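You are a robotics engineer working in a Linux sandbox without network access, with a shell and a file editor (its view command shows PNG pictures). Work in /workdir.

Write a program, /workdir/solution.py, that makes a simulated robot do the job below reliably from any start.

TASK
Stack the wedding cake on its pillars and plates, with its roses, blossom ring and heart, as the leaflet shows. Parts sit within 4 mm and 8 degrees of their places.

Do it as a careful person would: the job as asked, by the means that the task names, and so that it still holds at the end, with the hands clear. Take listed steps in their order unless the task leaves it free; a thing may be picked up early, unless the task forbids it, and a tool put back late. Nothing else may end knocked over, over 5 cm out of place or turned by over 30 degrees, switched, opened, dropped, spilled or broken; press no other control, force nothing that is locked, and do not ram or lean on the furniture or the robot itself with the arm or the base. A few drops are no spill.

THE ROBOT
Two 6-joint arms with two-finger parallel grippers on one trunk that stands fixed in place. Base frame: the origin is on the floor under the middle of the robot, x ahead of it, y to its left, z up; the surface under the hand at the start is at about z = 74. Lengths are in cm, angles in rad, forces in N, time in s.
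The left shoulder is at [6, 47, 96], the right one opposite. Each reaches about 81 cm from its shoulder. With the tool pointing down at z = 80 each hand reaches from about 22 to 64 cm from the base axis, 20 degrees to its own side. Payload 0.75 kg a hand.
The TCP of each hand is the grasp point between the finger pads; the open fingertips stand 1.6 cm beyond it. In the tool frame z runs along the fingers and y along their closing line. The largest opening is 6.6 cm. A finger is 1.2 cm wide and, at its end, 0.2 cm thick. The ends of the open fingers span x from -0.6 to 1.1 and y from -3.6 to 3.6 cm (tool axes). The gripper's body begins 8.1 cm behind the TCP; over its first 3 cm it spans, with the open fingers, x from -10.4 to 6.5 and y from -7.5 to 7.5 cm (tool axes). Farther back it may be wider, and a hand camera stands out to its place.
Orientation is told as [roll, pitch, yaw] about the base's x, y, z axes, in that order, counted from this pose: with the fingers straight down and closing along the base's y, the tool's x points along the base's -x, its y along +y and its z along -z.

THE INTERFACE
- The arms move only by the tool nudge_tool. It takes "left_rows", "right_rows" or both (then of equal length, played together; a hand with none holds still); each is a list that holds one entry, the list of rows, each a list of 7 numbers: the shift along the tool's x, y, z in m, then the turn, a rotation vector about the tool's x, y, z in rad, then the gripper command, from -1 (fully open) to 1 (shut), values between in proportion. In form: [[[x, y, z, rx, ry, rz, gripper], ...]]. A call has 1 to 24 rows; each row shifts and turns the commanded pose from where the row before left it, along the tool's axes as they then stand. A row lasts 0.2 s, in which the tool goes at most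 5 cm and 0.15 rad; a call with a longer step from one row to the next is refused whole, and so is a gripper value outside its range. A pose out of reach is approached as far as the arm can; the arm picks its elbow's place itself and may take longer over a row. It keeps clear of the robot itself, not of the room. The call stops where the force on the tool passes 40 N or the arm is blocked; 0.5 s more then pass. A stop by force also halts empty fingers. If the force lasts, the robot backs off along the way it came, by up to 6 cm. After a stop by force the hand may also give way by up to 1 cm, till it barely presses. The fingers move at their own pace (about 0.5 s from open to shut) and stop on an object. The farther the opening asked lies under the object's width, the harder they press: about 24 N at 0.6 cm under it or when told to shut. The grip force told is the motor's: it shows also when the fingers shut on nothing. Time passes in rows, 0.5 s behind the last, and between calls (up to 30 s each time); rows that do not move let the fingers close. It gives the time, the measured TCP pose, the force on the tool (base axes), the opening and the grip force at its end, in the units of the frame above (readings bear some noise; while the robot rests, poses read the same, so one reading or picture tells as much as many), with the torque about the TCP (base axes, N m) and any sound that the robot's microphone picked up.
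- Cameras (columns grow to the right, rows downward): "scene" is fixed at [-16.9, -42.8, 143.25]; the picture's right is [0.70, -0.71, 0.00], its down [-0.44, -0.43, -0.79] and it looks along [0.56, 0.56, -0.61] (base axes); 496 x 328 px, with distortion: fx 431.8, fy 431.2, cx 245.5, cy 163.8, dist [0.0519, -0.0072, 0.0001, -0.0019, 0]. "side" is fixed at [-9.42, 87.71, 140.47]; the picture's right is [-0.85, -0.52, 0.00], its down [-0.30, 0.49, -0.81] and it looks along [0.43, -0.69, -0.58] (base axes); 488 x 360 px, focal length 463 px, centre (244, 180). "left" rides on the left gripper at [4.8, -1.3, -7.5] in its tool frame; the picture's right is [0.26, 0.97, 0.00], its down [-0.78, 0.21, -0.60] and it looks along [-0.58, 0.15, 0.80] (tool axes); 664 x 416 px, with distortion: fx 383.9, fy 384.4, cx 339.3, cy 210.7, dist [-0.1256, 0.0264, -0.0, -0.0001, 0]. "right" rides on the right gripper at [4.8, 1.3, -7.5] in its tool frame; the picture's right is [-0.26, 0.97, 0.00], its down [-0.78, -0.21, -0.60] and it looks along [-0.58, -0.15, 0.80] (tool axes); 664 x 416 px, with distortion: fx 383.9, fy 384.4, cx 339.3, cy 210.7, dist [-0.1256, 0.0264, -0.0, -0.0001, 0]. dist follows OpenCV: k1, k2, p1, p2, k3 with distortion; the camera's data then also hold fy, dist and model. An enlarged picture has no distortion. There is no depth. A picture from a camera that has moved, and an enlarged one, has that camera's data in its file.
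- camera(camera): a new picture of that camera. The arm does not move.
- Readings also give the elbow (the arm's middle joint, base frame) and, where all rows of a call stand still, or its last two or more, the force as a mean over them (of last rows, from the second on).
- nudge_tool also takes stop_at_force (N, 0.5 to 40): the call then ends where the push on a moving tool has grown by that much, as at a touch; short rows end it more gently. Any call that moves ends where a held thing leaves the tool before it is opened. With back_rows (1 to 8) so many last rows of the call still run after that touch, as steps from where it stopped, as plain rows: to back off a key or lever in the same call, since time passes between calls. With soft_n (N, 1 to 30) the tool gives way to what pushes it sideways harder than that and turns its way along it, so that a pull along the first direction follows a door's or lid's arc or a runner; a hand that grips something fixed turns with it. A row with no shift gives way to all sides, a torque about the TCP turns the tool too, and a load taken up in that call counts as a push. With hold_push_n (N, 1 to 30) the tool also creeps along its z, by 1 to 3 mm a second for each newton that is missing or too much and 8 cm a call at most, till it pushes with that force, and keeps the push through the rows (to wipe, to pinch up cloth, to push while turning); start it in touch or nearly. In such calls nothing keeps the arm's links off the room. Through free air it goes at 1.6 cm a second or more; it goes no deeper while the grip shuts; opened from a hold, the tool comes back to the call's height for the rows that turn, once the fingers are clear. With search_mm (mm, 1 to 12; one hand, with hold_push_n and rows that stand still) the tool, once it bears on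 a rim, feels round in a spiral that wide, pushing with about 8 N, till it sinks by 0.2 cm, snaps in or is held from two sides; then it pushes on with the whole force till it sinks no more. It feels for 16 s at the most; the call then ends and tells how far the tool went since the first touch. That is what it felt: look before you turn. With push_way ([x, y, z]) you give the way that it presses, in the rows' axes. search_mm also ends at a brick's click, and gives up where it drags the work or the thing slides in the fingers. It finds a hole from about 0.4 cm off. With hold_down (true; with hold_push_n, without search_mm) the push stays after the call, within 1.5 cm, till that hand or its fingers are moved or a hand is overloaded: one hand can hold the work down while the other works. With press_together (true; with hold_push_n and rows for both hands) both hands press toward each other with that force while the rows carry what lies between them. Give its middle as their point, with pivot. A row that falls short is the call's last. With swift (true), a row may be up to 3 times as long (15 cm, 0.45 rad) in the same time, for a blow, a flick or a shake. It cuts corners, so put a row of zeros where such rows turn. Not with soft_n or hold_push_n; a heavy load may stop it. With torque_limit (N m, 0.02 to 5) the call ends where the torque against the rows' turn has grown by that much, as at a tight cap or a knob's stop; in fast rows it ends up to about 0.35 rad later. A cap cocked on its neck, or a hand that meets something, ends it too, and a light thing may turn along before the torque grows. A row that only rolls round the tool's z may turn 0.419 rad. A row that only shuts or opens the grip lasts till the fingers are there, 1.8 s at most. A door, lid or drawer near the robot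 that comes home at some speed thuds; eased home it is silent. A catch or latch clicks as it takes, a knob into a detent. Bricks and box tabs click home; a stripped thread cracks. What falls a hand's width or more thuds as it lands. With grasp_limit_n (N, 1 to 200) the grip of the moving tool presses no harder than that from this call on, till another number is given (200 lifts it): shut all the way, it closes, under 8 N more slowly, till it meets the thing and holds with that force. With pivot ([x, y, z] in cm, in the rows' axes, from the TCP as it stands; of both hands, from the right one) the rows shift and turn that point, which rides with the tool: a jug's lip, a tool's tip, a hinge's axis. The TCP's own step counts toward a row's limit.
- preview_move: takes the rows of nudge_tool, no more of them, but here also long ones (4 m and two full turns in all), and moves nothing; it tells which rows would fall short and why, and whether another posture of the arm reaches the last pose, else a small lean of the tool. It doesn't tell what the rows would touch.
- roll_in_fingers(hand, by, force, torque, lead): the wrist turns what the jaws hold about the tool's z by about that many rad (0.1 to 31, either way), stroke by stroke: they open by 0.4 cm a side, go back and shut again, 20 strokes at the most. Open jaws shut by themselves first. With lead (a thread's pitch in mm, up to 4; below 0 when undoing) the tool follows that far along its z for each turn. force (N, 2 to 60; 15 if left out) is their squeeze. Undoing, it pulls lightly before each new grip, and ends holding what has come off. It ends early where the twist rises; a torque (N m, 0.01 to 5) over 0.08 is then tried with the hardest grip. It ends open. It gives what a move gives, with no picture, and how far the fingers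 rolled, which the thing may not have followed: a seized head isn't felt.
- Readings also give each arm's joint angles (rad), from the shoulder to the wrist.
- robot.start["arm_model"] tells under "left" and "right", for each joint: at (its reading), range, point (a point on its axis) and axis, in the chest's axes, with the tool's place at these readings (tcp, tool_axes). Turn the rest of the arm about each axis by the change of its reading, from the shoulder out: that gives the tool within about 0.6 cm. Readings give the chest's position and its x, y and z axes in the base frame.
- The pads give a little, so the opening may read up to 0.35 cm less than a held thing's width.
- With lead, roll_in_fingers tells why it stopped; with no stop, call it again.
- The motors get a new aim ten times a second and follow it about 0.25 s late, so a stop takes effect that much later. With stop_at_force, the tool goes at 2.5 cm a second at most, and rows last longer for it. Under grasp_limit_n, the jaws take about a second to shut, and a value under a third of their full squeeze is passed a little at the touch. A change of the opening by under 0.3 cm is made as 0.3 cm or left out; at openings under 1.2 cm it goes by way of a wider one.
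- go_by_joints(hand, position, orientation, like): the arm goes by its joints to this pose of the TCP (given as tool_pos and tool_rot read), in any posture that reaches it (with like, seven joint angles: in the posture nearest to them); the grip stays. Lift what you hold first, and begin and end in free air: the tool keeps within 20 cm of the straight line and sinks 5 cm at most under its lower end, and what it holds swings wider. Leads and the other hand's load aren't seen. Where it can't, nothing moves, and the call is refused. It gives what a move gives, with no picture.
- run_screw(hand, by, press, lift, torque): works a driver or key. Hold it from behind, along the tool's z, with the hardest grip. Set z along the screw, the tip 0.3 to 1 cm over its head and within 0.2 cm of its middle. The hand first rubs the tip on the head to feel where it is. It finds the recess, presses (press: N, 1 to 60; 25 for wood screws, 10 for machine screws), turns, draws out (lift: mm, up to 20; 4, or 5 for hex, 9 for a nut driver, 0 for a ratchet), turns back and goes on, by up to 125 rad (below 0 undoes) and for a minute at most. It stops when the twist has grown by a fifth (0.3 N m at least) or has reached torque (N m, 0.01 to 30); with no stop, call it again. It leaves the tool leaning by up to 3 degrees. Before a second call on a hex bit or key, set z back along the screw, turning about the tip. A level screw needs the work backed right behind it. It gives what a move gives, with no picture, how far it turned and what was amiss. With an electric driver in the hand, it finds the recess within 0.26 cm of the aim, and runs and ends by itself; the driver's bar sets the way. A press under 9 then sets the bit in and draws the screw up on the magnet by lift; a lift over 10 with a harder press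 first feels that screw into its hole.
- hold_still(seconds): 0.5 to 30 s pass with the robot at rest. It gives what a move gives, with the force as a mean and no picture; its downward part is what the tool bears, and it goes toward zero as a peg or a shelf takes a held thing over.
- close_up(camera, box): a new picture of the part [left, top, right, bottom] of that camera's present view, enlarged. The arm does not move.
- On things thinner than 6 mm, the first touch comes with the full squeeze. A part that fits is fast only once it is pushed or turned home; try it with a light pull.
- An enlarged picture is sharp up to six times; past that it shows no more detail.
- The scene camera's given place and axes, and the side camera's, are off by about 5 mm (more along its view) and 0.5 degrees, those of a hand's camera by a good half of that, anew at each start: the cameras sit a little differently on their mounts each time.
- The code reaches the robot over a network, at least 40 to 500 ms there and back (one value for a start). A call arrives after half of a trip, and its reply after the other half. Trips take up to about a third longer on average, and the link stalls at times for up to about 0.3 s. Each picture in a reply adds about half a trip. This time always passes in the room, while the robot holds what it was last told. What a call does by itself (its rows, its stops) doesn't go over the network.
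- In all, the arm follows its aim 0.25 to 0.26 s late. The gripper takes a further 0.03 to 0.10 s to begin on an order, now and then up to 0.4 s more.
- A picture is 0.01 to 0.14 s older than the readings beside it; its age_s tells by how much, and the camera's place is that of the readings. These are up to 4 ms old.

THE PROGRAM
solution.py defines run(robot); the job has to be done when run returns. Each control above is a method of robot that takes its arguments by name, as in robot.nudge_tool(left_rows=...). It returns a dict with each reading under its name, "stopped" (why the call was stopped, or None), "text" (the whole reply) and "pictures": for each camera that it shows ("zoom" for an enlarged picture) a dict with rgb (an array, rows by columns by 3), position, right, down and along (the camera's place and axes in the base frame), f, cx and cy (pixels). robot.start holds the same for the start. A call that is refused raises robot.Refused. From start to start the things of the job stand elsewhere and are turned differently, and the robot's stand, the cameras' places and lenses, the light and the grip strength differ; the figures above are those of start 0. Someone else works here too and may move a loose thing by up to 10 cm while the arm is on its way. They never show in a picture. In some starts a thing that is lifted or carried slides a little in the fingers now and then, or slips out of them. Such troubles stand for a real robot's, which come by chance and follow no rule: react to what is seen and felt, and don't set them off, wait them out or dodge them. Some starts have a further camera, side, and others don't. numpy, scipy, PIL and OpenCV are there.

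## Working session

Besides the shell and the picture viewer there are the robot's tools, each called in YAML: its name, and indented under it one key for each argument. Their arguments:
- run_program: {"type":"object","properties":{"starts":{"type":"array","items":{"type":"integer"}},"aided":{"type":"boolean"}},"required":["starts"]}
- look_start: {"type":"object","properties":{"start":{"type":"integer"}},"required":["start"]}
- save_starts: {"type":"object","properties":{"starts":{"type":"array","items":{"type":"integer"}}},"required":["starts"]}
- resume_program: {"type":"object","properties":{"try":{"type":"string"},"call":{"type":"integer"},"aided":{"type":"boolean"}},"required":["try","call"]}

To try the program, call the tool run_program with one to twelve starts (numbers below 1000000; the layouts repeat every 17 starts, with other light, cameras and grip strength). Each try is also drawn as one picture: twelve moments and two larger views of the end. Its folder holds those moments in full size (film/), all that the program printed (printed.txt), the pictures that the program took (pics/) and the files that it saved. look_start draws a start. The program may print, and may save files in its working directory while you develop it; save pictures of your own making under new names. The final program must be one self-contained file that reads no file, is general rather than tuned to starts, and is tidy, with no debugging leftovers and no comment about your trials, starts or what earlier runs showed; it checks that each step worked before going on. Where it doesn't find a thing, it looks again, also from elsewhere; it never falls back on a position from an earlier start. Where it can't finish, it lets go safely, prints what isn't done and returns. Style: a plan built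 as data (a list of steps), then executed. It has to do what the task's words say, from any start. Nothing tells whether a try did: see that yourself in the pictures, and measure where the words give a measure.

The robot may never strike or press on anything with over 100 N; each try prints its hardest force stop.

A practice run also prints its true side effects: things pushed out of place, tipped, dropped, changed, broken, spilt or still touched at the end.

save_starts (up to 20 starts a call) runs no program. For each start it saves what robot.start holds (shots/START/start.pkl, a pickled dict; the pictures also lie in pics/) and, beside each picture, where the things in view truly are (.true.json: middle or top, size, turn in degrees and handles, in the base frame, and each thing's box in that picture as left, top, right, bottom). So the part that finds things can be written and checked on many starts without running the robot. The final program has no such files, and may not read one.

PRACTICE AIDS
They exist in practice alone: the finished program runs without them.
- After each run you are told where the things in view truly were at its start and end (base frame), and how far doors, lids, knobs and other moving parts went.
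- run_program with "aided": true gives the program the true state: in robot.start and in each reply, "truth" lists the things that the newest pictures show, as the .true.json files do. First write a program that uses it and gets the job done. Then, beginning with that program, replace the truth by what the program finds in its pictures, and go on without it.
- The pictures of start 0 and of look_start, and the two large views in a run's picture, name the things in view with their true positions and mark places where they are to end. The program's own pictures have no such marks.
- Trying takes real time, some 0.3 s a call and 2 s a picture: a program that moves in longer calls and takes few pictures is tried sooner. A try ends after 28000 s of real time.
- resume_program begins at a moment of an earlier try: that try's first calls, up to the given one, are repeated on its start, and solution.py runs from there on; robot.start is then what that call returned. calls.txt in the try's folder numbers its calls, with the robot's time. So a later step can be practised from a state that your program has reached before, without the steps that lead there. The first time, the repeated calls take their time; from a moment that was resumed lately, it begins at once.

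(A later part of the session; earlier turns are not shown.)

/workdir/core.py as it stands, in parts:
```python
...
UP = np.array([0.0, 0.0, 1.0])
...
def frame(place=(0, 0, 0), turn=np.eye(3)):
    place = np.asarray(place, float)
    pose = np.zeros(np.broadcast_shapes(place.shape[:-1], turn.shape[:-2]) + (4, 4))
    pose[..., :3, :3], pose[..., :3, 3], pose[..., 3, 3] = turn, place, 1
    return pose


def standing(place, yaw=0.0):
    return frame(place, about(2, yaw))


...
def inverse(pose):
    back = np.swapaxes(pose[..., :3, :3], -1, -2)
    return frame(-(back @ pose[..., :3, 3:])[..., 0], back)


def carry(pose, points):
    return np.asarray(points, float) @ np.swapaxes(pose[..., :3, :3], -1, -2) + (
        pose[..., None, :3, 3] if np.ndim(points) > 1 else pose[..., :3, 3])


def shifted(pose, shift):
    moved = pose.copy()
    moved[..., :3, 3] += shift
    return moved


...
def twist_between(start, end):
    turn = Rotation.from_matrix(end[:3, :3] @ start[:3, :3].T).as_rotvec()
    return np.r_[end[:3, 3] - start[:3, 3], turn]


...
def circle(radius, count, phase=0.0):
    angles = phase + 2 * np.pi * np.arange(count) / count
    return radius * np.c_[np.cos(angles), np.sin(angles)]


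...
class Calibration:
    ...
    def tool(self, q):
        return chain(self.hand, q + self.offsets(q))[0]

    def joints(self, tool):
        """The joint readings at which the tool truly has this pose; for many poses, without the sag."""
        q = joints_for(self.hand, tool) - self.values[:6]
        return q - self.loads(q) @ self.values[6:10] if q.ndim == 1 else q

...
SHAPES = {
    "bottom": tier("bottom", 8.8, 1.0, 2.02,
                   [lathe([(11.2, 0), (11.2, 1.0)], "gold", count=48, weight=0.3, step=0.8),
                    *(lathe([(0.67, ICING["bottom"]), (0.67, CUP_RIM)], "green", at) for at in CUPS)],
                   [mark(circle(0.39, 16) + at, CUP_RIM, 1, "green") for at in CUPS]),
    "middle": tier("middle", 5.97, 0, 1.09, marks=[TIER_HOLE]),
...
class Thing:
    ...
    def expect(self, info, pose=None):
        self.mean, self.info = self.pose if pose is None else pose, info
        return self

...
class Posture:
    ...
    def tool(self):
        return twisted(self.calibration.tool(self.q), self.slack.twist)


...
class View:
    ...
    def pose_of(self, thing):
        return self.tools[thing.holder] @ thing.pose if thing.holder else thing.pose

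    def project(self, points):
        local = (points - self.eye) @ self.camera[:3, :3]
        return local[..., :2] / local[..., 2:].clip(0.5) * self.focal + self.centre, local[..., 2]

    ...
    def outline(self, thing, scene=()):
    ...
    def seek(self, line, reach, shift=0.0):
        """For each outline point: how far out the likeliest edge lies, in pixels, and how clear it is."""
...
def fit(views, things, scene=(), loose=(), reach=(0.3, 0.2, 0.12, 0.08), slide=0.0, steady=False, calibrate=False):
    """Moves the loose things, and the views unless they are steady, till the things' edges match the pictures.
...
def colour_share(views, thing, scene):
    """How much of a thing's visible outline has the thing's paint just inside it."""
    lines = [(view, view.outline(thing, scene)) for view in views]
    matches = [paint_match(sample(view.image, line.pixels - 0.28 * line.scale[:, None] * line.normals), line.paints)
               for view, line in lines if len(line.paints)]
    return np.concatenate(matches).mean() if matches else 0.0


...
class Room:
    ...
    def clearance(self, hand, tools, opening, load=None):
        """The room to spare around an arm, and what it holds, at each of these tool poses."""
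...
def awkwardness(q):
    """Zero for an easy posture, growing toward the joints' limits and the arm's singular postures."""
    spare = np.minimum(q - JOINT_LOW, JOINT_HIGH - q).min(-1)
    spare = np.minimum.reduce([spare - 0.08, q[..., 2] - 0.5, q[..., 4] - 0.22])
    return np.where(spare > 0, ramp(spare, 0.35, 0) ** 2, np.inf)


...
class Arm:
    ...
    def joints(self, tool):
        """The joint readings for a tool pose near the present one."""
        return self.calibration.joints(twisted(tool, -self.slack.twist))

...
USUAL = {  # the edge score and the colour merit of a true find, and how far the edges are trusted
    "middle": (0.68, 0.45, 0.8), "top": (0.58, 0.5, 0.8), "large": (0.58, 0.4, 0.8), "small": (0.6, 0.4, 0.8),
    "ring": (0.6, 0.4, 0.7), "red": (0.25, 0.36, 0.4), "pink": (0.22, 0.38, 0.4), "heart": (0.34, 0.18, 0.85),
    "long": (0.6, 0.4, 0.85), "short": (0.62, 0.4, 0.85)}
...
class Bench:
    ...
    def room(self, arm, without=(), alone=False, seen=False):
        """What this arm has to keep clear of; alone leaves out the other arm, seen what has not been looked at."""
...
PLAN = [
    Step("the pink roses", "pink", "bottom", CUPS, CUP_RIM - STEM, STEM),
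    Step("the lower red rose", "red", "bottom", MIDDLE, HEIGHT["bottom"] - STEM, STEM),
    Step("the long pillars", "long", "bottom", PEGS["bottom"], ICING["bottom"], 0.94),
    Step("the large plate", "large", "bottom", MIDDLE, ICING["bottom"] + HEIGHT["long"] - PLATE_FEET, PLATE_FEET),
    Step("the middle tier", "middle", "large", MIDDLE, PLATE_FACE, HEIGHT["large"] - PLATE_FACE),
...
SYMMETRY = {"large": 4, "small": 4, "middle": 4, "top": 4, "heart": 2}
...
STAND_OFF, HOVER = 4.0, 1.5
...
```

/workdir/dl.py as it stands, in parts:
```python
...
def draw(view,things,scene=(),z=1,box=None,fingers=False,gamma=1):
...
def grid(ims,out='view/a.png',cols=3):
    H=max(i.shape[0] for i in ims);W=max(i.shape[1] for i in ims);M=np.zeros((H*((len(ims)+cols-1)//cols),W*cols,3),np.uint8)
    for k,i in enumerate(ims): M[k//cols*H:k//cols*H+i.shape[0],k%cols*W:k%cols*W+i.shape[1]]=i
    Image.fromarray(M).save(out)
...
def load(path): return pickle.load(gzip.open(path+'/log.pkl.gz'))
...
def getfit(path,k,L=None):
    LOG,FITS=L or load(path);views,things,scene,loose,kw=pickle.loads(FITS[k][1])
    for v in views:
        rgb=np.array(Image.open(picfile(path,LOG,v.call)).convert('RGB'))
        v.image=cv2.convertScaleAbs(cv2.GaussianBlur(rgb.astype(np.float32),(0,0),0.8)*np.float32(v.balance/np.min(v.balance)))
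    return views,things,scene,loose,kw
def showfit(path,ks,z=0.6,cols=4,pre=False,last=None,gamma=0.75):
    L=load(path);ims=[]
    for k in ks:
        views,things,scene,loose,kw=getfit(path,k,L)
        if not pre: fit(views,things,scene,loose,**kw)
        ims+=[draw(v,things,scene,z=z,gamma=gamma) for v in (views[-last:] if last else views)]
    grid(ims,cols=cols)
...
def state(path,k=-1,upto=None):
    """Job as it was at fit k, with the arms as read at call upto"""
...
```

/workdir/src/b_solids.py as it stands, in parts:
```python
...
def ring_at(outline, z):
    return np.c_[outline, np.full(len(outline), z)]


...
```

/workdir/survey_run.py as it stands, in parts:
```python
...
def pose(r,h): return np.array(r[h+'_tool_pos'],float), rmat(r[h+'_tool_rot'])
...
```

View /workdir/view/a.png

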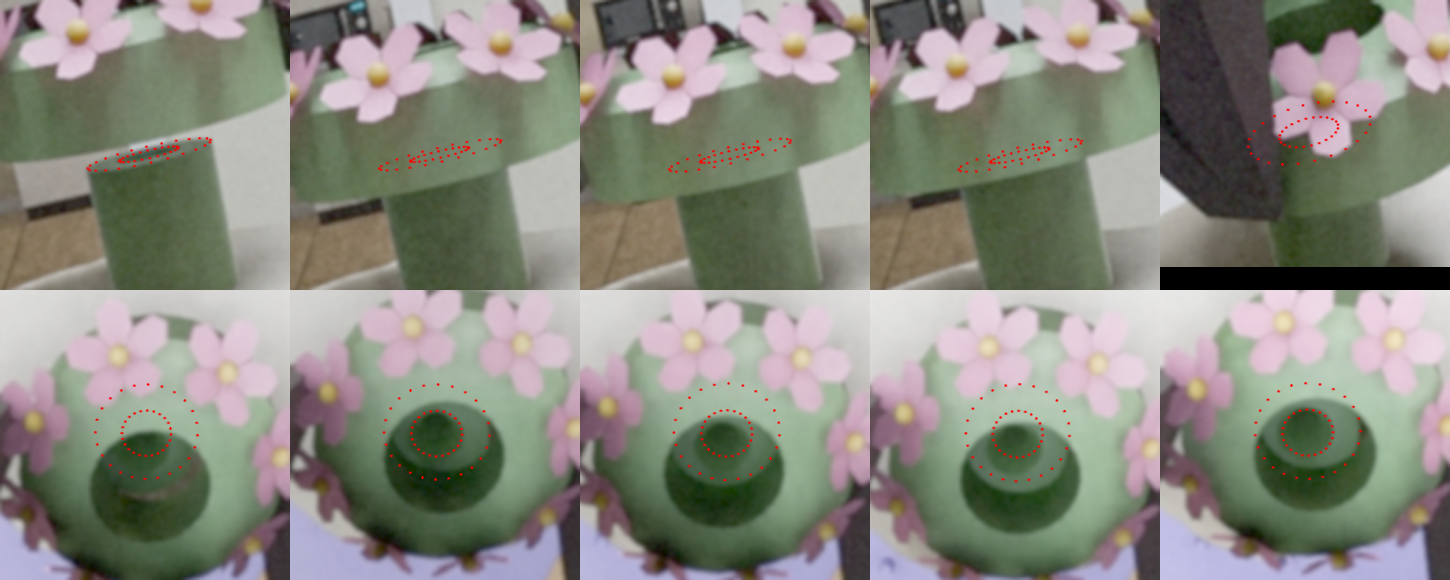

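```bash
cd /workdir; cat > t31.py <<'E'
from dl import *
path=sys.argv[1];L=load(path);ims=[]
for k in map(int,sys.argv[2:]):
    views,things,scene,loose,kw=getfit(path,k,L);fit(views,things,scene,loose,**kw)
    v=views[-1];z=1.6;x0,y0=180,0
    im=draw(v,[],scene,z=z,box=(x0,y0,490,270),gamma=0.6)
    for t in things:
        ln=v.outline(t,scene)
        if len(ln.weights)<4: continue
        off,cl=v.seek(ln,0.3)
        for p,n,o,c,w in zip(ln.pixels,ln.normals,off,cl,ln.weights):
            f=lambda p:tuple(np.round(((p-[x0,y0]+0.5)*z-0.5)*16).astype(int).tolist())
            cv2.circle(im,f(p),12,(255,0,0),-1,cv2.LINE_AA,4)
            if c>0.25: cv2.line(im,f(p),f(p+n*o),(0,0,255) if c<0.6 else (255,255,0),1,cv2.LINE_AA,4)
        print(k,t.kind,round(ln.weights.sum(),1),round((ln.weights*cl).sum(),1),end=' | ')
    print()
    ims.append(im)
grid(ims,cols=3)
E
python t31.py runs/019_start7 132 133 145
```

```text
132 bottom 0.9 0.7 | 132 large 0.6 0.6 | 132 small 3.0 2.7 | 132 top 5.3 3.1 | 132 ring 12.2 10.0 | 
133 bottom 1.1 0.8 | 133 large 0.7 0.6 | 133 small 3.1 2.9 | 133 top 6.0 4.0 | 133 ring 12.1 10.0 | 
145 bottom 1.2 1.0 | 145 large 0.5 0.5 | 145 small 2.9 2.6 | 145 top 6.0 4.0 | 145 ring 12.2 10.4 | 
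```

View /workdir/view/a.png

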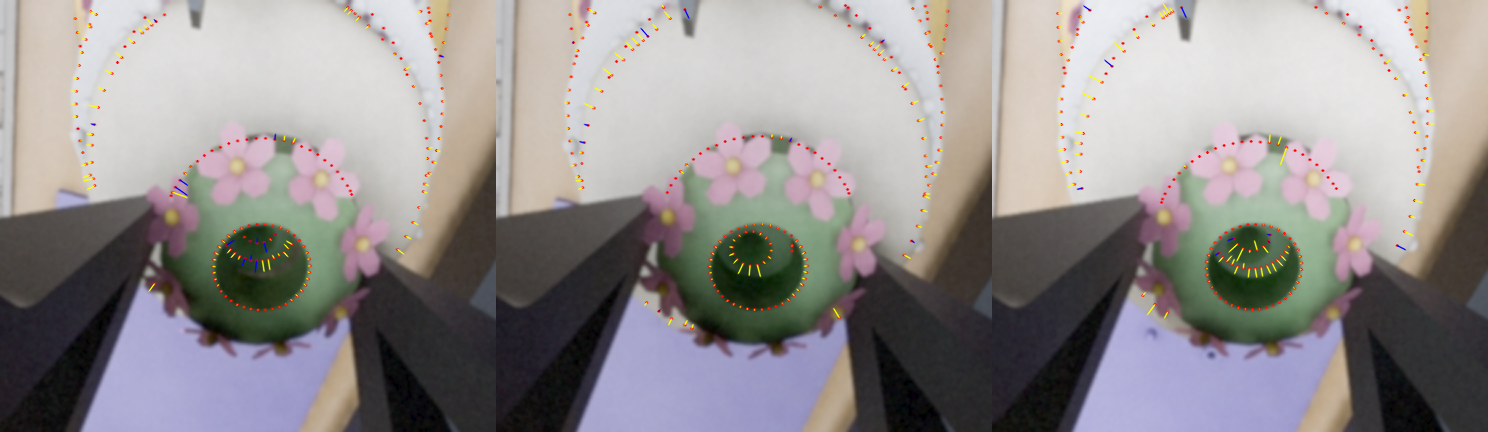

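```bash
cd /workdir; git status >/dev/null 2>&1; cat > t32.py <<'E'
from dl import *
import re
SHAPES['ring'].bore=float(os.environ.get('BORE',0))
ims=[[],[]]
for s in sys.argv[1:]:
    path='runs/'+s;L=load(path);ks=[];on=False;last=None
    for l in open(path+'/notes.txt'):
        if 'PICK' in l: on='ring' in l
        m=re.search(r'fit#(\d+)',l)
        if m: last=int(m.group(1))
        if on and 'observe' in l:
            h=float(re.search(r'\[(.*)\]',l).group(1).split()[2]);ks.append((last,h))
    i=[n for n,(k,h) in enumerate(ks) if h<20][0]
    for row,(k,h) in enumerate(ks[i-1:i+1]):
        views,things,scene,loose,kw=getfit(path,k,L);fit(views,things,scene,loose,**kw)
        ring=things[-1];top=[t for t in things if t.kind=='top'][0];v=views[-1]
        print(s,k,len(views),(twist_between(top.pose@frame([0,0,3.9]),v.pose_of(ring))*[10,10,10,57,57,57])[:5],'grip',ring.place)
        px,d=v.project(carry(v.pose_of(ring),np.array([0,0,0.8]))[None]);px=px[0];r=70
        box=(px[0]-r,px[1]-r,px[0]+r,px[1]+r);z=245/(2*r)
        im=draw(v,[],scene,z=z,box=box,gamma=0.5);x0,y0=max(int(box[0]),0),max(int(box[1]),0)
        for P,col in((carry(top.pose,ring_at(circle(0.38,16),5.8)),(255,0,0)),(carry(top.pose,ring_at(circle(0.79,24),5.8)),(255,0,0)),(carry(v.pose_of(ring),ring_at(circle(0.86,24),1.3)),(0,255,255))):
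            for p in v.project(P)[0]: cv2.circle(im,tuple(np.round(((p-[x0,y0]+0.5)*z-0.5)*16).astype(int).tolist()),10,col,-1,cv2.LINE_AA,4)
        ims[row].append(im)
grid(ims[0]+ims[1],cols=len(ims[0]))
E
python t32.py 019_start2 019_start3 019_start5 019_start9 019_start1 019_start7
```

```text
019_start2 124 3 [-0.23  0.13 24.28 -0.09 -0.39] grip [0.41 0.01 1.82]
019_start2 125 2 [-0.52 -0.25 12.11 -1.14 -1.71] grip [ 0.39 -0.03  1.83]
019_start3 136 3 [-0.02  0.94 22.51 -0.39 -0.25] grip [0.4  0.03 1.85]
019_start3 137 2 [-0.14  0.42 10.49 -0.61 -1.82] grip [0.47 0.03 1.78]
019_start5 131 3 [-0.13 -0.19 25.49 -0.36 -0.3 ] grip [0.37 0.02 1.89]
019_start5 132 2 [-0.95 -0.03 10.49  0.43 -1.08] grip [0.4  0.   1.87]
019_start9 137 3 [-0.53 -0.77 24.39 -0.69 -0.19] grip [0.21 0.01 1.89]
019_start9 138 2 [ 1.   -1.41 10.41 -1.98 -0.51] grip [0.13 0.01 1.98]
019_start1 131 3 [-0.4  -0.33 25.27  1.43  0.64] grip [0.45 0.04 1.94]
019_start1 132 2 [-1.62 -1.   13.46  2.57 -0.04] grip [0.46 0.06 1.94]
019_start7 132 3 [-0.64 -0.05 22.96  0.28  0.82] grip [0.31 0.04 1.93]
019_start7 133 2 [-0.42 -0.73 17.76 -0.09 -1.45] grip [0.32 0.02 1.95]
```

View /workdir/view/a.png

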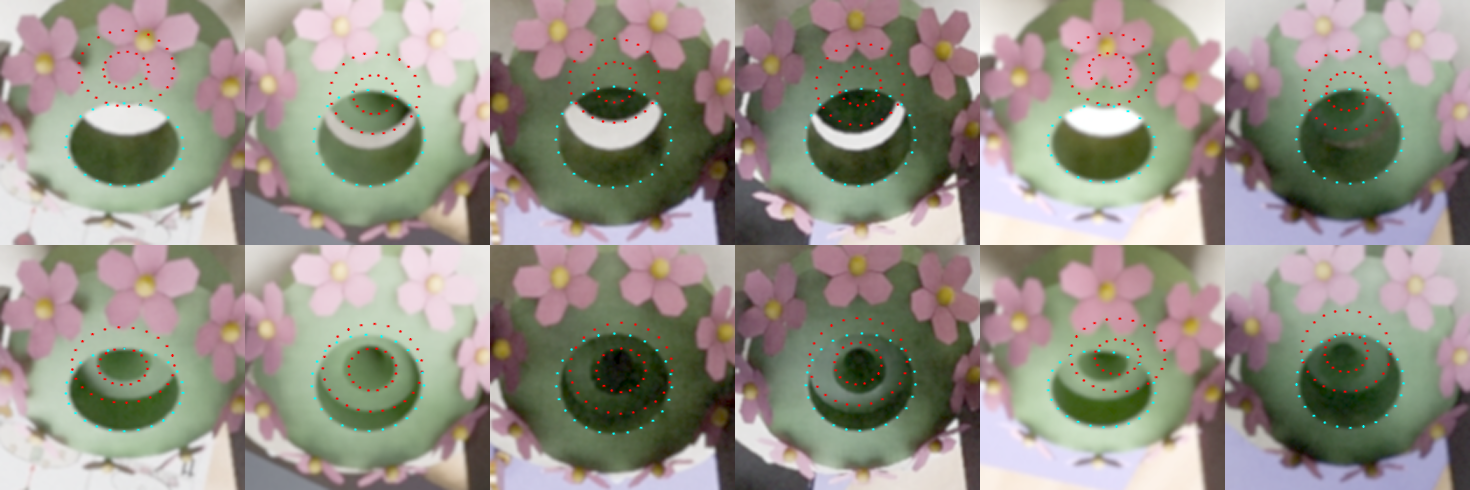

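```bash
cd /workdir; awk '$1>=636 && $1<=685' runs/019_start9/notes.txt | grep -v "glide" | cut -c1-200; python -c "
from dl import *
showfit('runs/019_start9',[125,126,127],z=0.6,cols=4)
"
```

```text
644    fit#122 3 bot 0.25/9 sma 0.75/22 lar 0.50/7 mid 0.44/11 top 0.70/35 moved [-0.94  0.51  1.1  -0.48 -0.04 -0.25] slack [-1.67 -3.16 -0.63  0.16  0.11  0.01]
644    fit#123 3 bot 0.25/10 sma 0.74/22 lar 0.49/7 mid 0.39/11 top 0.71/35 moved [-0.09 -0.01  0.18 -0.04 -0.02  0.03] slack [-1.85 -3.65 -0.89  0.14  0.08 -0.01]
644   regain 0.71 slid [-1.01  0.41  1.25] [-0.6  -0.04 -0.32]
647      settle 3 [ 0.39 -0.12  0.73]
649    fit#124 3 bot 0.27/9 sma 0.73/22 lar 0.49/7 mid 0.43/11 top 0.74/34 moved [ 0.03  0.03 -0.12 -0.03 -0.04 -0.02] slack [-1.49 -3.73 -0.64  0.12  0.09 -0.01]
649    observe 0.74 [ 0.84 -0.5  29.91 -0.16 -0.04  0.22]
652    fit#125 2 bot 0.28/9 sma 0.67/10 lar 0.50/7 mid 0.45/11 top 0.66/15 moved [ 0.2  -0.15 -0.09  0.11  0.54 -0.14] slack [-1.49 -4.09 -0.56  0.1   0.11 -0.01]
652    observe 0.66 [ 1.31 -1.05 19.24 -1.01 -0.06  0.13]
655    fit#126 2 bot 0.28/9 sma 0.66/6 lar 0.50/7 mid 0.45/11 top 0.60/15 moved [ 0.96 -0.88 -0.26  1.04  2.73 -1.11] slack [-2.08 -4.77 -0.78  0.07  0.08 -0.01]
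655    observe 0.60 [ 1.2  -3.46  3.64 -4.29  0.4  -0.05]
658    fit#127 2 bot 0.27/9 sma 0.65/6 lar 0.51/7 mid 0.47/13 top 0.62/17 moved [ 0.28 -0.43 -0.3   0.48  0.7  -0.68] slack [-2.32 -4.92 -1.66  0.06  0.08 -0.01]
658    observe 0.62 [ 1.   -3.96 -0.62 -5.47  0.37 -0.24]
659   JAM
667    fit#128 3 bot 0.29/9 sma 0.76/26 lar 0.49/7 mid 0.48/12 top 0.70/33 moved [-0.68  1.53 -0.04 -9.08 -3.56 -3.12] slack [-2.34 -4.35 -0.66  0.37  0.13  0.27]
667    fit#129 3 bot 0.29/9 sma 0.76/26 lar 0.49/7 mid 0.46/12 top 0.72/34 moved [ 0.24  0.19 -0.59 -0.53  0.   -0.05] slack [-1.87 -4.09 -1.07  0.29  0.02  0.02]
667   regain 0.72 slid [ 1.33 -1.04 -3.04] [-11.9   -3.57  -4.78]
672      settle 5 [-0.17  0.2  -1.22]
674    fit#130 3 bot 0.28/10 sma 0.71/22 lar 0.50/7 mid 0.46/12 top 0.73/35 moved [ 0.06 -0.07 -0.24  0.05 -0.15 -0.12] slack [-1.68 -4.13 -0.53  0.26  0.03  0.02]
674    observe 0.73 [-0.12  0.1  28.42  0.09 -0.13  0.1 ]
677    fit#131 2 bot 0.27/10 sma 0.63/9 lar 0.49/7 mid 0.53/14 top 0.67/14 moved [ 0.18 -0.22 -0.04  0.54  0.64  0.04] slack [-1.59 -4.28 -0.6   0.24  0.04  0.02]
677    observe 0.67 [-0.09 -1.01 16.86 -0.75  0.17 -0.39]
680    fit#132 2 bot 0.28/10 sma 0.70/6 lar 0.50/7 mid 0.48/14 top 0.57/16 moved [ 0.68 -1.58  0.2   1.78  2.17 -1.93] slack [-2.25 -4.36 -1.04  0.22  0.02  0.02]
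680    observe 0.57 [-0.04 -2.82  1.76 -4.41  0.45 -0.78]
684    fit#133 2 bot 0.26/10 sma 0.65/6 lar 0.51/7 mid 0.52/13 top 0.65/21 moved [ 0.14  1.17 -2.31  1.68 -0.67  0.54] slack [-1.94 -2.42 -1.2   0.09 -0.03  0.05]
684   CHECK True 0.65 [ 0.05 -0.89 -0.6  -2.23 -0.24  0.42]
684 PICK ring left [28.01 37.74 74.83] lean 0 tilt 0  spot 0 gap 1.6
```

View /workdir/view/a.png

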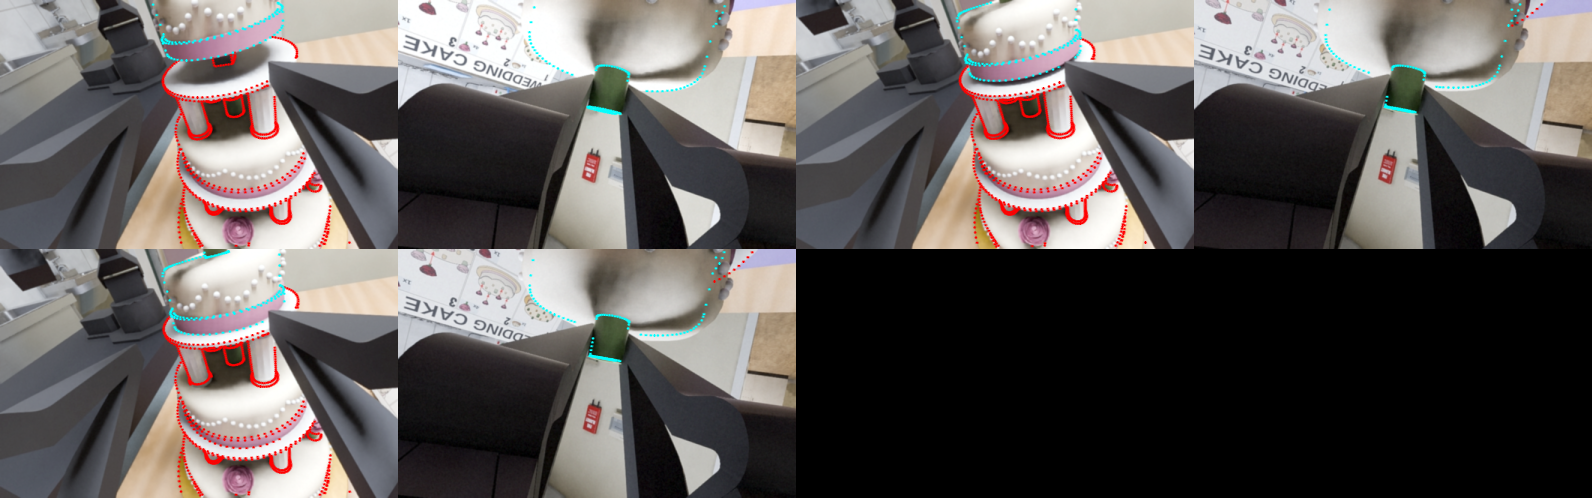

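```bash
cd /workdir; for s in 4 10; do echo == $s; grep -n -B4 "cannot bring" runs/019_start$s/notes.txt | cut -c1-190 | head -24; done; grep -E "PICK|TROUBLE|FOUND|SET DOWN|CHECK|EVERY" runs/019_start10/notes.txt | tail -22 | cut -c1-170
```

```text
== 4
405-685      glide [ 0.91 -1.41  1.98 -0.25 -0.3   0.08]
406-696    fit#129 3 sma 0.61/9 top 0.58/31 rin 0.64/23 moved [ 1.59  0.18 -2.21 -0.18  2.82  0.22] slack [ 0.98  2.1  -1.52  0.42  0.15  0.01]
407-696    fit#130 3 sma 0.61/10 top 0.58/31 rin 0.64/23 moved [ 0.09 -0.05 -0.13  0.15  0.06  0.23] slack [ 1.28  2.34 -1.59  0.34  0.2   0.01]
408-696   regain 0.64 slid [ 1.35  0.15 -2.38] [0.06 2.89 0.6 ]
409:696 TROUBLE the left arm cannot bring the part to its place ['execute', 'advance', 'place', 'bring', 'hover_pose']
== 10
395-698      glide [ 2.08  0.44  1.28 -0.07  0.01  0.32]
396-708    fit#130 3 sma 0.59/16 top 0.57/35 rin 0.69/26 moved [ 0.34  0.05 -1.14  0.79 -0.26 -0.48] slack [ 1.02  1.5  -1.    0.02  0.2   0.01]
397-708    fit#131 3 sma 0.60/16 top 0.58/34 rin 0.68/26 moved [ 0.09  0.   -0.15  0.01 -0.04 -0.37] slack [ 0.9   1.12 -1.07  0.01  0.07  0.  ]
398-708   regain 0.68 slid [ 0.46  0.21 -1.29] [ 0.82 -0.31 -1.05]
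399:708 TROUBLE the left arm cannot bring the part to its place ['execute', 'advance', 'place', 'bring', 'hover_pose']
--
439-789      glide [-0.71  1.82  1.11  0.59  0.09 -0.02]
440-800    fit#142 3 bot 0.47/6 lar 0.67/8 sma 0.63/7 top 0.59/32 mid 0.44/6 hea 0.48/30 moved [ 0.32  0.06 -1.13  0.31 -2.54 -0.02] slack [ 0.07  1.52 -0.28 -0.51 -0.24  0.02]
441-800    fit#143 3 bot 0.47/6 lar 0.66/8 sma 0.63/7 top 0.62/32 mid 0.43/6 hea 0.50/30 moved [ 0.25  0.07 -1.79  0.42 -0.58 -0.3 ] slack [ 0.14  3.18 -1.98 -0.43 -0.14  0.01]
442-800   regain 0.50 slid [ 2.59  0.51 -4.28] [ 0.88 -4.31  0.15]
443:800 TROUBLE the right arm cannot bring the part to its place ['execute', 'advance', 'place', 'bring', 'hover_pose']
800 SET DOWN
800 TROUBLE the right hand has no room to put a part down ['execute', 'recover', 'set_down']
800 SET DOWN
800 TROUBLE the right hand has no room to put a part down ['execute', 'recover', 'set_down']
800 SET DOWN
800 TROUBLE the right hand has no room to put a part down ['execute', 'recover', 'set_down']
800 SET DOWN
800 TROUBLE the right hand has no room to put a part down ['execute', 'recover', 'set_down']
800 SET DOWN
800 TROUBLE the right hand has no room to put a part down ['execute', 'recover', 'set_down']
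800 SET DOWN
800 TROUBLE the right hand has no room to put a part down ['execute', 'recover', 'set_down']
800 SET DOWN
800 TROUBLE the right hand has no room to put a part down ['execute', 'recover', 'set_down']
800 SET DOWN
800 TROUBLE the right hand has no room to put a part down ['execute', 'recover', 'set_down']
800 SET DOWN
800 TROUBLE the right hand has no room to put a part down ['execute', 'recover', 'set_down']
800 SET DOWN
800 TROUBLE the right hand has no room to put a part down ['execute', 'recover', 'set_down']
800 SET DOWN
800 SET DOWN
```

```bash
cd /workdir; cat > t33.py <<'E'
from dl import *
for path,k,call,kind in(('runs/019_start4',130,696,'ring'),('runs/019_start10',131,708,'ring'),('runs/019_start10',143,800,'heart')):
    J=state(path,k,call);arm=[a for a in J.arms.values() if a.held][0];step=[s for s in PLAN if s.kind==kind][0];order=SYMMETRY.get(kind,24)
    seat=J.seat(step,0,arm.tool()@arm.held.pose);tools=seat@standing((0,0,0),np.arange(order)*2*np.pi/order)@inverse(arm.held.pose);room=J.room(arm,alone=True,without=[arm.held])
    print(kind,arm.held.pose[:3,3],arm.opening)
    for st in [tools, tools @ frame([0, 0, -STAND_OFF]), shifted(tools, (step.depth+HOVER) * UP), tools @ frame([0, 0, -1.5])]:
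        print('  awk',awkwardness(arm.calibration.joints(st))[:3],'spare',room.clearance(arm.hand,st,arm.opening+0.9)[:3])
E
python t33.py; grep -n "^PAD\|^WIDE" src/*.py; grep -E "PICK|TROUBLE|FOUND|SET DOWN|CHECK|EVERY|shut" runs/019_start1/notes.txt | awk '$1>600' | cut -c1-170 | head -50
```

```text
ring [0.38 0.02 1.63] 3.75
  awk [0.   0.09  inf] spare [-0.01 -0.   -0.  ]
  awk [0.   0.08  inf] spare [2.09 2.09 2.09]
  awk [0.   0.08  inf] spare [1.55 1.55 1.54]
  awk [0.   0.08  inf] spare [1.49 1.49 1.5 ]
ring [0.57 0.01 1.71] 3.73
  awk [0. 0. 0.] spare [-0.01 -0.01 -0.01]
  awk [0.02 0.   0.  ] spare [1.95 1.95 1.96]
  awk [0.07 0.   0.  ] spare [1.56 1.54 1.56]
  awk [0. 0. 0.] spare [1.44 1.44 1.44]
heart [2.65 0.02 3.33] 0.51
  awk [0.84  inf] spare [1.35 1.35]
  awk [0.83  inf] spare [2.5 2.5]
  awk [inf inf] spare [2.5 2.5]
  awk [0.81  inf] spare [2.5 2.5]
src/a_frames.py:22:WIDE_OPEN = 6.6
src/a_frames.py:23:PAD = np.array([0.3, 0.0, 1.2])
601   shut 1.28
632   CHECK True 0.64 [-0.44 -0.35 -0.05  0.76 -0.6  -0.22]
633 PICK top right [ 45.74 -15.85  74.72] lean 0 tilt 0  spot None gap 1.6
642   shut 1.34
643 SET DOWN
650 TROUBLE a part (top) is not where it should be [ 31.74 -15.05  75.  ]  ['execute', 'advance', 'set_down']
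670 FOUND [('short', array([35.2 , 12.28, 91.64]), 0), ('top', array([ 31.7 , -15.2 ,  74.65]), 0)] missing []
670 PICK top left [ 31.7  -15.2   74.65] lean 0 tilt 42  spot 0 gap 1.6
680   shut 1.32
705   CHECK True 0.66 [-0.59  0.03 -0.87 -2.1  -0.26 -0.37]
705 PICK ring left [27.29 39.06 74.77] lean 7 tilt 15  spot 0 gap 1.6
713   shut 3.68
737   CHECK True 0.53 [-0.06 -0.29  1.12  0.69 -0.72  0.  ]
738 PICK heart right [42.41 -2.85 75.31] lean 86 tilt 66  spot None gap 1.6
746   shut 1.24
747 SET DOWN
753 TROUBLE a part (heart) is not where it should be [ 36.86 -10.6   75.96]  ['execute', 'advance', 'set_down']
773 FOUND [('top', array([37.76, 14.98, 96.5 ]), 0), ('heart', array([ 37.07, -10.97,  75.69]), 98)] missing []
773 PICK heart right [ 37.07 -10.97  75.69] lean 99 tilt 90  spot None gap 1.6
780   shut 3.82
781 SET DOWN
787 TROUBLE a part (heart) is not where it should be [ 31.84 -10.71  75.73]  ['execute', 'advance', 'set_down']
809 FOUND [('top', array([37.76, 14.98, 96.5 ]), 0), ('heart', array([31.52, -9.48, 75.61]), 95)] missing []
809 PICK heart right [31.52 -9.48 75.61] lean 95 tilt 90  spot None gap 1.6
819   shut 3.82
820 SET DOWN
826 TROUBLE a part (heart) is not where it should be [ 29.93 -10.44  75.8 ]  ['execute', 'advance', 'set_down']
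867 FOUND [('top', array([37.76, 14.98, 96.5 ]), 0), ('heart', array([30.29, -9.29, 75.83]), 100)] missing []
867 PICK heart right [30.29 -9.29 75.83] lean 101 tilt 90  spot None gap 1.6
875   shut 3.8
876 SET DOWN
882 TROUBLE a part (heart) is not where it should be [ 31.82 -10.35  75.9 ]  ['execute', 'advance', 'set_down']
911 FOUND [('top', array([37.76, 14.98, 96.5 ]), 0), ('heart', array([31.57, -9.33, 75.77]), 98)] missing []
911 PICK heart right [31.57 -9.33 75.77] lean 98 tilt 54  spot None gap 1.6
914 TROUBLE a part (heart) is not where it should be [31.57 -9.33 75.77]  ['execute', 'advance', 'pick']
940 FOUND [('top', array([37.76, 14.98, 96.5 ]), 0), ('heart', array([31.57, -9.33, 75.52]), 95)] missing []
940 PICK heart right [31.57 -9.33 75.52] lean 95 tilt 90  spot None gap 1.6
949   shut 3.82
950 SET DOWN
956 TROUBLE a part (heart) is not where it should be [ 29.72 -10.7   75.6 ]  ['execute', 'advance', 'set_down']
977 FOUND [('top', array([37.76, 14.98, 96.5 ]), 0), ('heart', array([30.25, -9.27, 75.55]), 93)] missing []
977 PICK heart right [30.25 -9.27 75.55] lean 94 tilt 90  spot None gap 1.6
987   shut 3.82
988 SET DOWN
994 TROUBLE a part (heart) is not where it should be [ 29.84 -10.33  75.91]  ['execute', 'advance', 'set_down']
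1021 FOUND [('top', array([37.76, 14.98, 96.5 ]), 0), ('heart', array([29.27, -8.66, 75.73]), 93)] missing []
1021 PICK heart right [29.27 -8.66 75.73] lean 93 tilt 54  spot None gap 1.6
1024 TROUBLE a part (heart) is not where it should be [29.27 -8.66 75.73]  ['execute', 'advance', 'pick']
1052 FOUND [('top', array([37.76, 14.98, 96.5 ]), 0), ('heart', array([29.23, -8.74, 75.84]), 97)] missing []
1052 PICK heart right [29.23 -8.74 75.84] lean 97 tilt 78  spot None gap 1.6
```

```bash
cd /workdir; sed -n '/^USUAL/,$p' src/g_find.py; for s in 7 1; do grep -B2 "'pick'\]" runs/019_start$s/notes.txt | cut -c1-170; done; grep -h -A1 "PICK" runs/019_start*/notes.txt | grep "fit#" | awk '{split($5,a,"/"); k=$4; n[k]++; if(!(k in m)||a[1]<m[k])m[k]=a[1]; s[k]+=a[1]} END{for(k in n)print k,n[k],m[k],s[k]/n[k]}'
```

```text
USUAL = {  # the edge score and the colour merit of a true find, and how far the edges are trusted
    "middle": (0.68, 0.45, 0.8), "top": (0.58, 0.5, 0.8), "large": (0.58, 0.4, 0.8), "small": (0.6, 0.4, 0.8),
    "ring": (0.6, 0.4, 0.7), "red": (0.25, 0.36, 0.4), "pink": (0.22, 0.38, 0.4), "heart": (0.34, 0.18, 0.85),
    "long": (0.6, 0.4, 0.85), "short": (0.62, 0.4, 0.85)}
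PLAIN_COLOUR = {"ring": lathe([(1.45, 1.25), (1.45, 1.45)], "green"),
                **{kind: Shape([SHAPES[kind].solids[0],
                                lathe([(radius, ICING[kind] - 0.3), (radius, ICING[kind] - 0.1)], "white", step=0.6)])
                   for kind, radius in (("middle", 5.7), ("top", 3.7))}}


def template(kind, turn, top):
    """Points just inside and just outside the sides of a shape that is turned so, their paints and weights.

    They are counted from the shape's lowest point, which is given too.
    """
    shape = SHAPES[kind]
    edges, corners = PLAIN_COLOUR.get(kind, shape).edges, shape.corners @ turn.T
    foot = corners[corners[:, 2] < corners[:, 2].min() + 0.05].mean(0)
    points, outward = edges[:, :3] @ turn.T - foot, unit(edges[:, 6:9] + edges[:, 9:12]) @ turn.T * [1, 1, 0]
    keep = np.flatnonzero((np.linalg.norm(outward, axis=1) > 0.6) & (points[:, 2] < top))
    keep = keep[np.unique(np.c_[np.round(points[keep] / (0.3 + 0.1 * shape.radius)), edges[keep, 13]],
                          axis=0, return_index=True)[1]]
    points, outward, paints = points[keep], unit(outward[keep]), edges[keep, 13].astype(int)
    weights = np.bincount(paints)[paints] ** -0.4
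    depth = np.where(np.bincount(paints)[paints] > len(paints) / 3, 0.45, 0.25)[:, None]
    return points - depth * outward, points + 0.6 * outward, paints, weights / weights.sum(), foot


def proposals(volume, kind, floor, count):
    """The likeliest resting poses of this kind of thing, each with its merit."""
    shape, found = SHAPES[kind], []
    stride = 1 if shape.radius < 9 else 2
    x, y = np.meshgrid(*(volume.low[k] + volume.cell * np.arange(0, volume.size[k], stride) for k in (0, 1)))
    ground = np.c_[x.ravel(), y.ravel(), floor(np.c_[x.ravel(), y.ravel()])]
    for family in RESTS[kind]:
        merits, poses = [], []
        for turn in family:
            inner, outer, paints, weights, foot = template(kind, turn, volume.size[2] * volume.cell)
            main = np.flatnonzero(paints == np.bincount(paints).argmax())
            feet = ground
            for probe in np.array_split(main[np.linspace(0, len(main) - 1, 7).astype(int)], [2]):
                feet = feet[volume.at(feet[:, None] + inner[probe], paints[probe]).mean(1) > 0.22]
            merits.append((volume.at(feet[:, None] + inner, paints) - 0.8 * volume.at(feet[:, None] + outer, paints))
                          @ weights)
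            best = np.argsort(-merits[-1])[:60 * count]
            merits[-1] = merits[-1][best]
            poses.append(frame(feet[best] - foot, turn))
        merits, poses = np.concatenate(merits), np.concatenate(poses)
        middles = carry(poses, shape.centre)
        for _ in range(count):
            if len(merits) and merits.max() > 0.08:
                best = merits.argmax()
                found.append((merits[best], poses[best]))
                merits[np.linalg.norm(middles - middles[best], axis=1) < 0.5 * shape.radius] = 0
    return found


def floor_under(things):
    """A function that gives the height of the table, or of the tray or cake on it, at level places."""
    def floor(places):
        heights = np.full(len(places), TABLE)
        for thing in things:
            local = carry(inverse(thing.pose), np.c_[places, np.zeros(len(places))])[:, :2]
            if "tray" in thing.kind:
                heights[(abs(local) < TRAY_HALF).all(1)] = TRAY_TOP
            elif thing.kind == "bottom":
                for radius, top in ((11.2, 1.0), (8.8, ICING["bottom"])):
                    heights[np.linalg.norm(local, axis=1) < radius] = TABLE + top
        return heights

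    return floor


def views_of(thing, views, scene, count):
    """The views that show most of a thing."""
    shown = np.array([(line.weights * line.scale).sum() for line in (view.outline(thing, scene) for view in views)])
    return [views[k] for k in np.argsort(-shown)[:count] if shown[k] > 0]


def resting(thing, floor):
    """Sets what is expected of a thing that rests about where it was seen: level on the floor, if it nearly is."""
    x, y, z = thing.place
    height = floor(thing.place[None, :2])[0]
    if lean_of(thing.pose) < 0.06 and abs(z - height) < 0.35:
        return thing.expect(spread([0.6, 0.6, 0.04], [0.01, 0.01, 0.3]), standing([x, y, height], yaw_of(thing.pose)))
    return thing.expect(spread([0.6, 0.6, 0.4], 0.2))


def overlap(one, two):
    """How deep two things reach into each other."""
    between = np.linalg.norm(one.middle - two.middle)
    if between > one.shape.radius + two.shape.radius:
        return 0.0
    depths = [-a.shape.distance(carry(inverse(a.pose) @ b.pose, np.vstack([b.shape.skin, b.shape.centres])), 0.1).min()
              for a, b in ((one, two), (two, one))]
    return max(2.2 - between, *depths)


def turn_to_fit(views, thing, scene, count):
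    """Tries a thing with a square pattern at so many turns about its axis, and keeps the one that fits best."""
    guesses = thing.pose @ standing((0, 0, 0), wrapped(np.arange(count) * np.pi / 2 / count, np.pi / 2))
    fit_from(guesses, views, thing, scene, spread(0.3, 0.1), reach=(0.4, 0.2, 0.12))


def candidates(volume, views, known, kind, count):
    """Things of this kind where the colours suggest them, fitted to the pictures' edges."""
    found = []
    for merit, pose in proposals(volume, kind, floor_under(known), count):
        level = lean_of(pose) < 0.01 and kind not in LARGE
        thing = Thing(kind, pose).expect(spread([0.6, 0.6, 0.15], [0.02, 0.02, 0.3]) if level else spread(0.5, 0.15))
        if any(overlap(thing, other) > 0.9 for other in known):
            continue
        some = views_of(thing, views, known, 8)
        if len(some) > 1:
            fit(some, [thing], known, [thing], reach=(0.5, 0.3, 0.2, 0.12) if kind in SMALL else (0.9, 0.5, 0.3), steady=True)
            if kind not in SMALL and thing.score > 0.15:
                turn_to_fit(some, thing, known, 1 if kind == "top" else 7)
            thing.merit = merit * min(len(some) / 5, 1)
            found.append(thing)
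    return found


def likeness(thing):
    """About 1 for a thing whose edges and colours are there, and less for one that only seems so."""
    score, merit, trust = USUAL[thing.kind]
    return (thing.score / score) ** trust * min(thing.merit / merit, 1.2) ** (1.1 - trust)


def shows(views, part, scene):
    """Whether a part that has just been fitted to these views is really there."""
    return part.score > 0.6 * USUAL[part.kind][0] and colour_share(views, part, scene) > 0.38


def find_parts(views, known, wanted, box, least):
    """Finds what it can of the wanted kinds of parts in a box, the large ones first; and the near misses."""
    found, doubtful, wanted = [], [], list(wanted)
    for kinds, extra, needed in ((LARGE, 2, 0.8), (LARGE, 4, least), (SMALL, 2, 0.85), (SMALL, 5, least)):
        kinds, scene = [kind for kind in kinds if kind in wanted], known + found
        if kinds:
            volume = Volume(views, *box, 0.3, [thing for thing in scene if "tray" not in thing.kind])
            pool = [t for kind in kinds for t in candidates(volume, views, scene, kind, wanted.count(kind) + extra)]
            for thing in sorted(pool, key=likeness, reverse=True):
                if thing.kind in wanted and all(overlap(thing, other) < 0.6 for other in found):
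                    if likeness(thing) > needed:
                        found.append(thing)
                        wanted.remove(thing.kind)
                    elif likeness(thing) > 0.35 and all(overlap(thing, other) < 0.3 for other in doubtful):
                        doubtful.append(thing)
    return found, [thing for thing in doubtful if thing.kind in wanted][:len(wanted) + 1]
122 PICK pink right [ 30.42 -16.43  74.84] lean 0 tilt 30  spot 3 gap 1.6
126    fit#7 1 pin 0.12/4 moved [-0.19 -0.38  0.02  0.03 -0.01 -0.05] slack [ 0.01  0.02 -0.11 -0.    0.    0.  ]
126 TROUBLE a part (pink) is not where it should be [ 30.42 -16.43  74.84]  ['execute', 'advance', 'pick']
--
147 PICK pink left [35.74 31.19 74.88] lean 1 tilt 30  spot 1 gap 1.6
150    fit#9 1 pin 0.13/5 moved [-0.62 -0.66 -0.01  0.01  0.    0.05] slack [ 0.04  0.04  0.05  0.   -0.   -0.  ]
150 TROUBLE a part (pink) is not where it should be [35.74 31.19 74.88]  ['execute', 'advance', 'pick']
911 PICK heart right [31.57 -9.33 75.77] lean 98 tilt 54  spot None gap 1.6
914    fit#143 1 hea 0.31/16 moved [-0.28  0.78 -0.14 -0.03 -0.29  1.43] slack [ 0.03 -0.07  0.2   0.    0.   -0.01]
914 TROUBLE a part (heart) is not where it should be [31.57 -9.33 75.77]  ['execute', 'advance', 'pick']
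--
1021 PICK heart right [29.27 -8.66 75.73] lean 93 tilt 54  spot None gap 1.6
1024    fit#149 1 hea 0.36/16 moved [-0.41 -0.42 -0.13  2.71 -0.09  5.12] slack [ 0.04  0.04  0.18 -0.01  0.   -0.03]
1024 TROUBLE a part (heart) is not where it should be [29.27 -8.66 75.73]  ['execute', 'advance', 'pick']
--
1138   shut 0.0
1140      glide [-0.14 -0.96  1.62  0.14 -0.09  0.03]
1140 TROUBLE a part (heart) is not where it should be [31.   -9.39 75.91]  ['execute', 'advance', 'pick']
sma 8 0.69 0.74875
hea 21 0.27 0.448095
moved 6 [ 0
red 12 0.16 0.228333
rin 11 0.74 0.82
lon 32 0.58 0.733125
pin 32 0.12 0.240938
mid 9 0.75 0.79
top 9 0.65 0.758889
sho 32 0.62 0.70625
lar 8 0.71 0.7475
```

```bash
cd /workdir; cat > t34.py <<'E'
from dl import *
import re,glob,collections
from multiprocessing import Pool
def one(path):
    L=load(path);out=[];prev=''
    for l in open(path+'/notes.txt'):
        m=re.search(r'fit#(\d+)',l)
        if m and 'PICK' in prev:
            k=int(m.group(1));views,things,scene,loose,kw=getfit(path,k,L);p=things[0];p0=p.pose;info=p.info
            fit(views,things,scene,loose,**kw);T=(p.score/USUAL[p.kind][0],colour_share(views,p,scene));F=[]
            if p.kind in('pink','red','heart','ring','short'):
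              for d in circle(3.6,4,0.4):
                p.pose=shifted(p0,[*d,0]);p.expect(info)
                try: fit(views,things,scene,loose,slide=0.8,steady=True);F.append((p.score/USUAL[p.kind][0],colour_share(views,p,scene)))
                except Exception: pass
            out.append((p.kind,T,F))
        prev=l
    return out
R=sum(Pool(4).map(one,glob.glob('runs/019_start*')),[])
for kind in USUAL:
    T=np.array([t for k,t,f in R if k==kind]);F=np.array([x for k,t,f in R if k==kind for x in f]).reshape(-1,2)
    print(kind,'true lowest score',T[np.argsort(T[:,0])[:3]].ravel(),'lowest colour',T[np.argsort(T[:,1])[:3]].ravel())
    if len(F): print('     false',len(F),F[np.argsort(-F.prod(1))[:5]].ravel())
E
nproc; python t34.py
```

```text
2
middle true lowest score [1.1  0.92 1.12 0.91 1.16 0.92] lowest colour [1.2  0.86 1.12 0.91 1.1  0.92]
top true lowest score [1.12 0.94 1.18 0.92 1.31 0.91] lowest colour [1.31 0.91 1.18 0.92 1.12 0.94]
large true lowest score [1.22 1.   1.25 1.   1.26 1.  ] lowest colour [1.37 1.   1.25 1.   1.26 1.  ]
small true lowest score [1.15 1.   1.16 1.   1.22 1.  ] lowest colour [1.15 1.   1.22 1.   1.3  1.  ]
ring true lowest score [1.24 0.57 1.25 0.54 1.27 0.61] lowest colour [1.25 0.54 1.24 0.57 1.28 0.6 ]
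     false 44 [0.59 1.   0.58 1.   0.56 1.   0.46 1.   0.46 1.  ]
red true lowest score [0.66 0.65 0.72 0.86 0.73 0.56] lowest colour [0.73 0.56 1.29 0.63 0.66 0.65]
     false 64 [0.29 0.33 0.38 0.25 0.49 0.19 0.26 0.33 0.43 0.17]
pink true lowest score [0.57 0.62 0.59 0.55 0.63 0.72] lowest colour [0.74 0.53 0.59 0.55 0.75 0.61]
     false 136 [0.25 0.26 0.28 0.15 0.26 0.16 0.35 0.11 0.17 0.19]
heart true lowest score [0.8  0.28 0.91 0.29 0.98 0.45] lowest colour [0.8  0.28 0.91 0.29 1.05 0.35]
     false 84 [1.12 0.61 0.44 0.45 0.31 0.43 0.39 0.33 0.53 0.23]
long true lowest score [0.96 0.93 1.   1.   1.12 0.97] lowest colour [0.96 0.93 1.24 0.95 1.23 0.97]
short true lowest score [0.99 0.96 1.04 0.99 1.05 0.86] lowest colour [1.05 0.86 1.12 0.92 1.05 0.96]
     false 128 [1.25 1.   0.44 1.   0.45 0.91 0.38 0.98 0.38 0.98]
```

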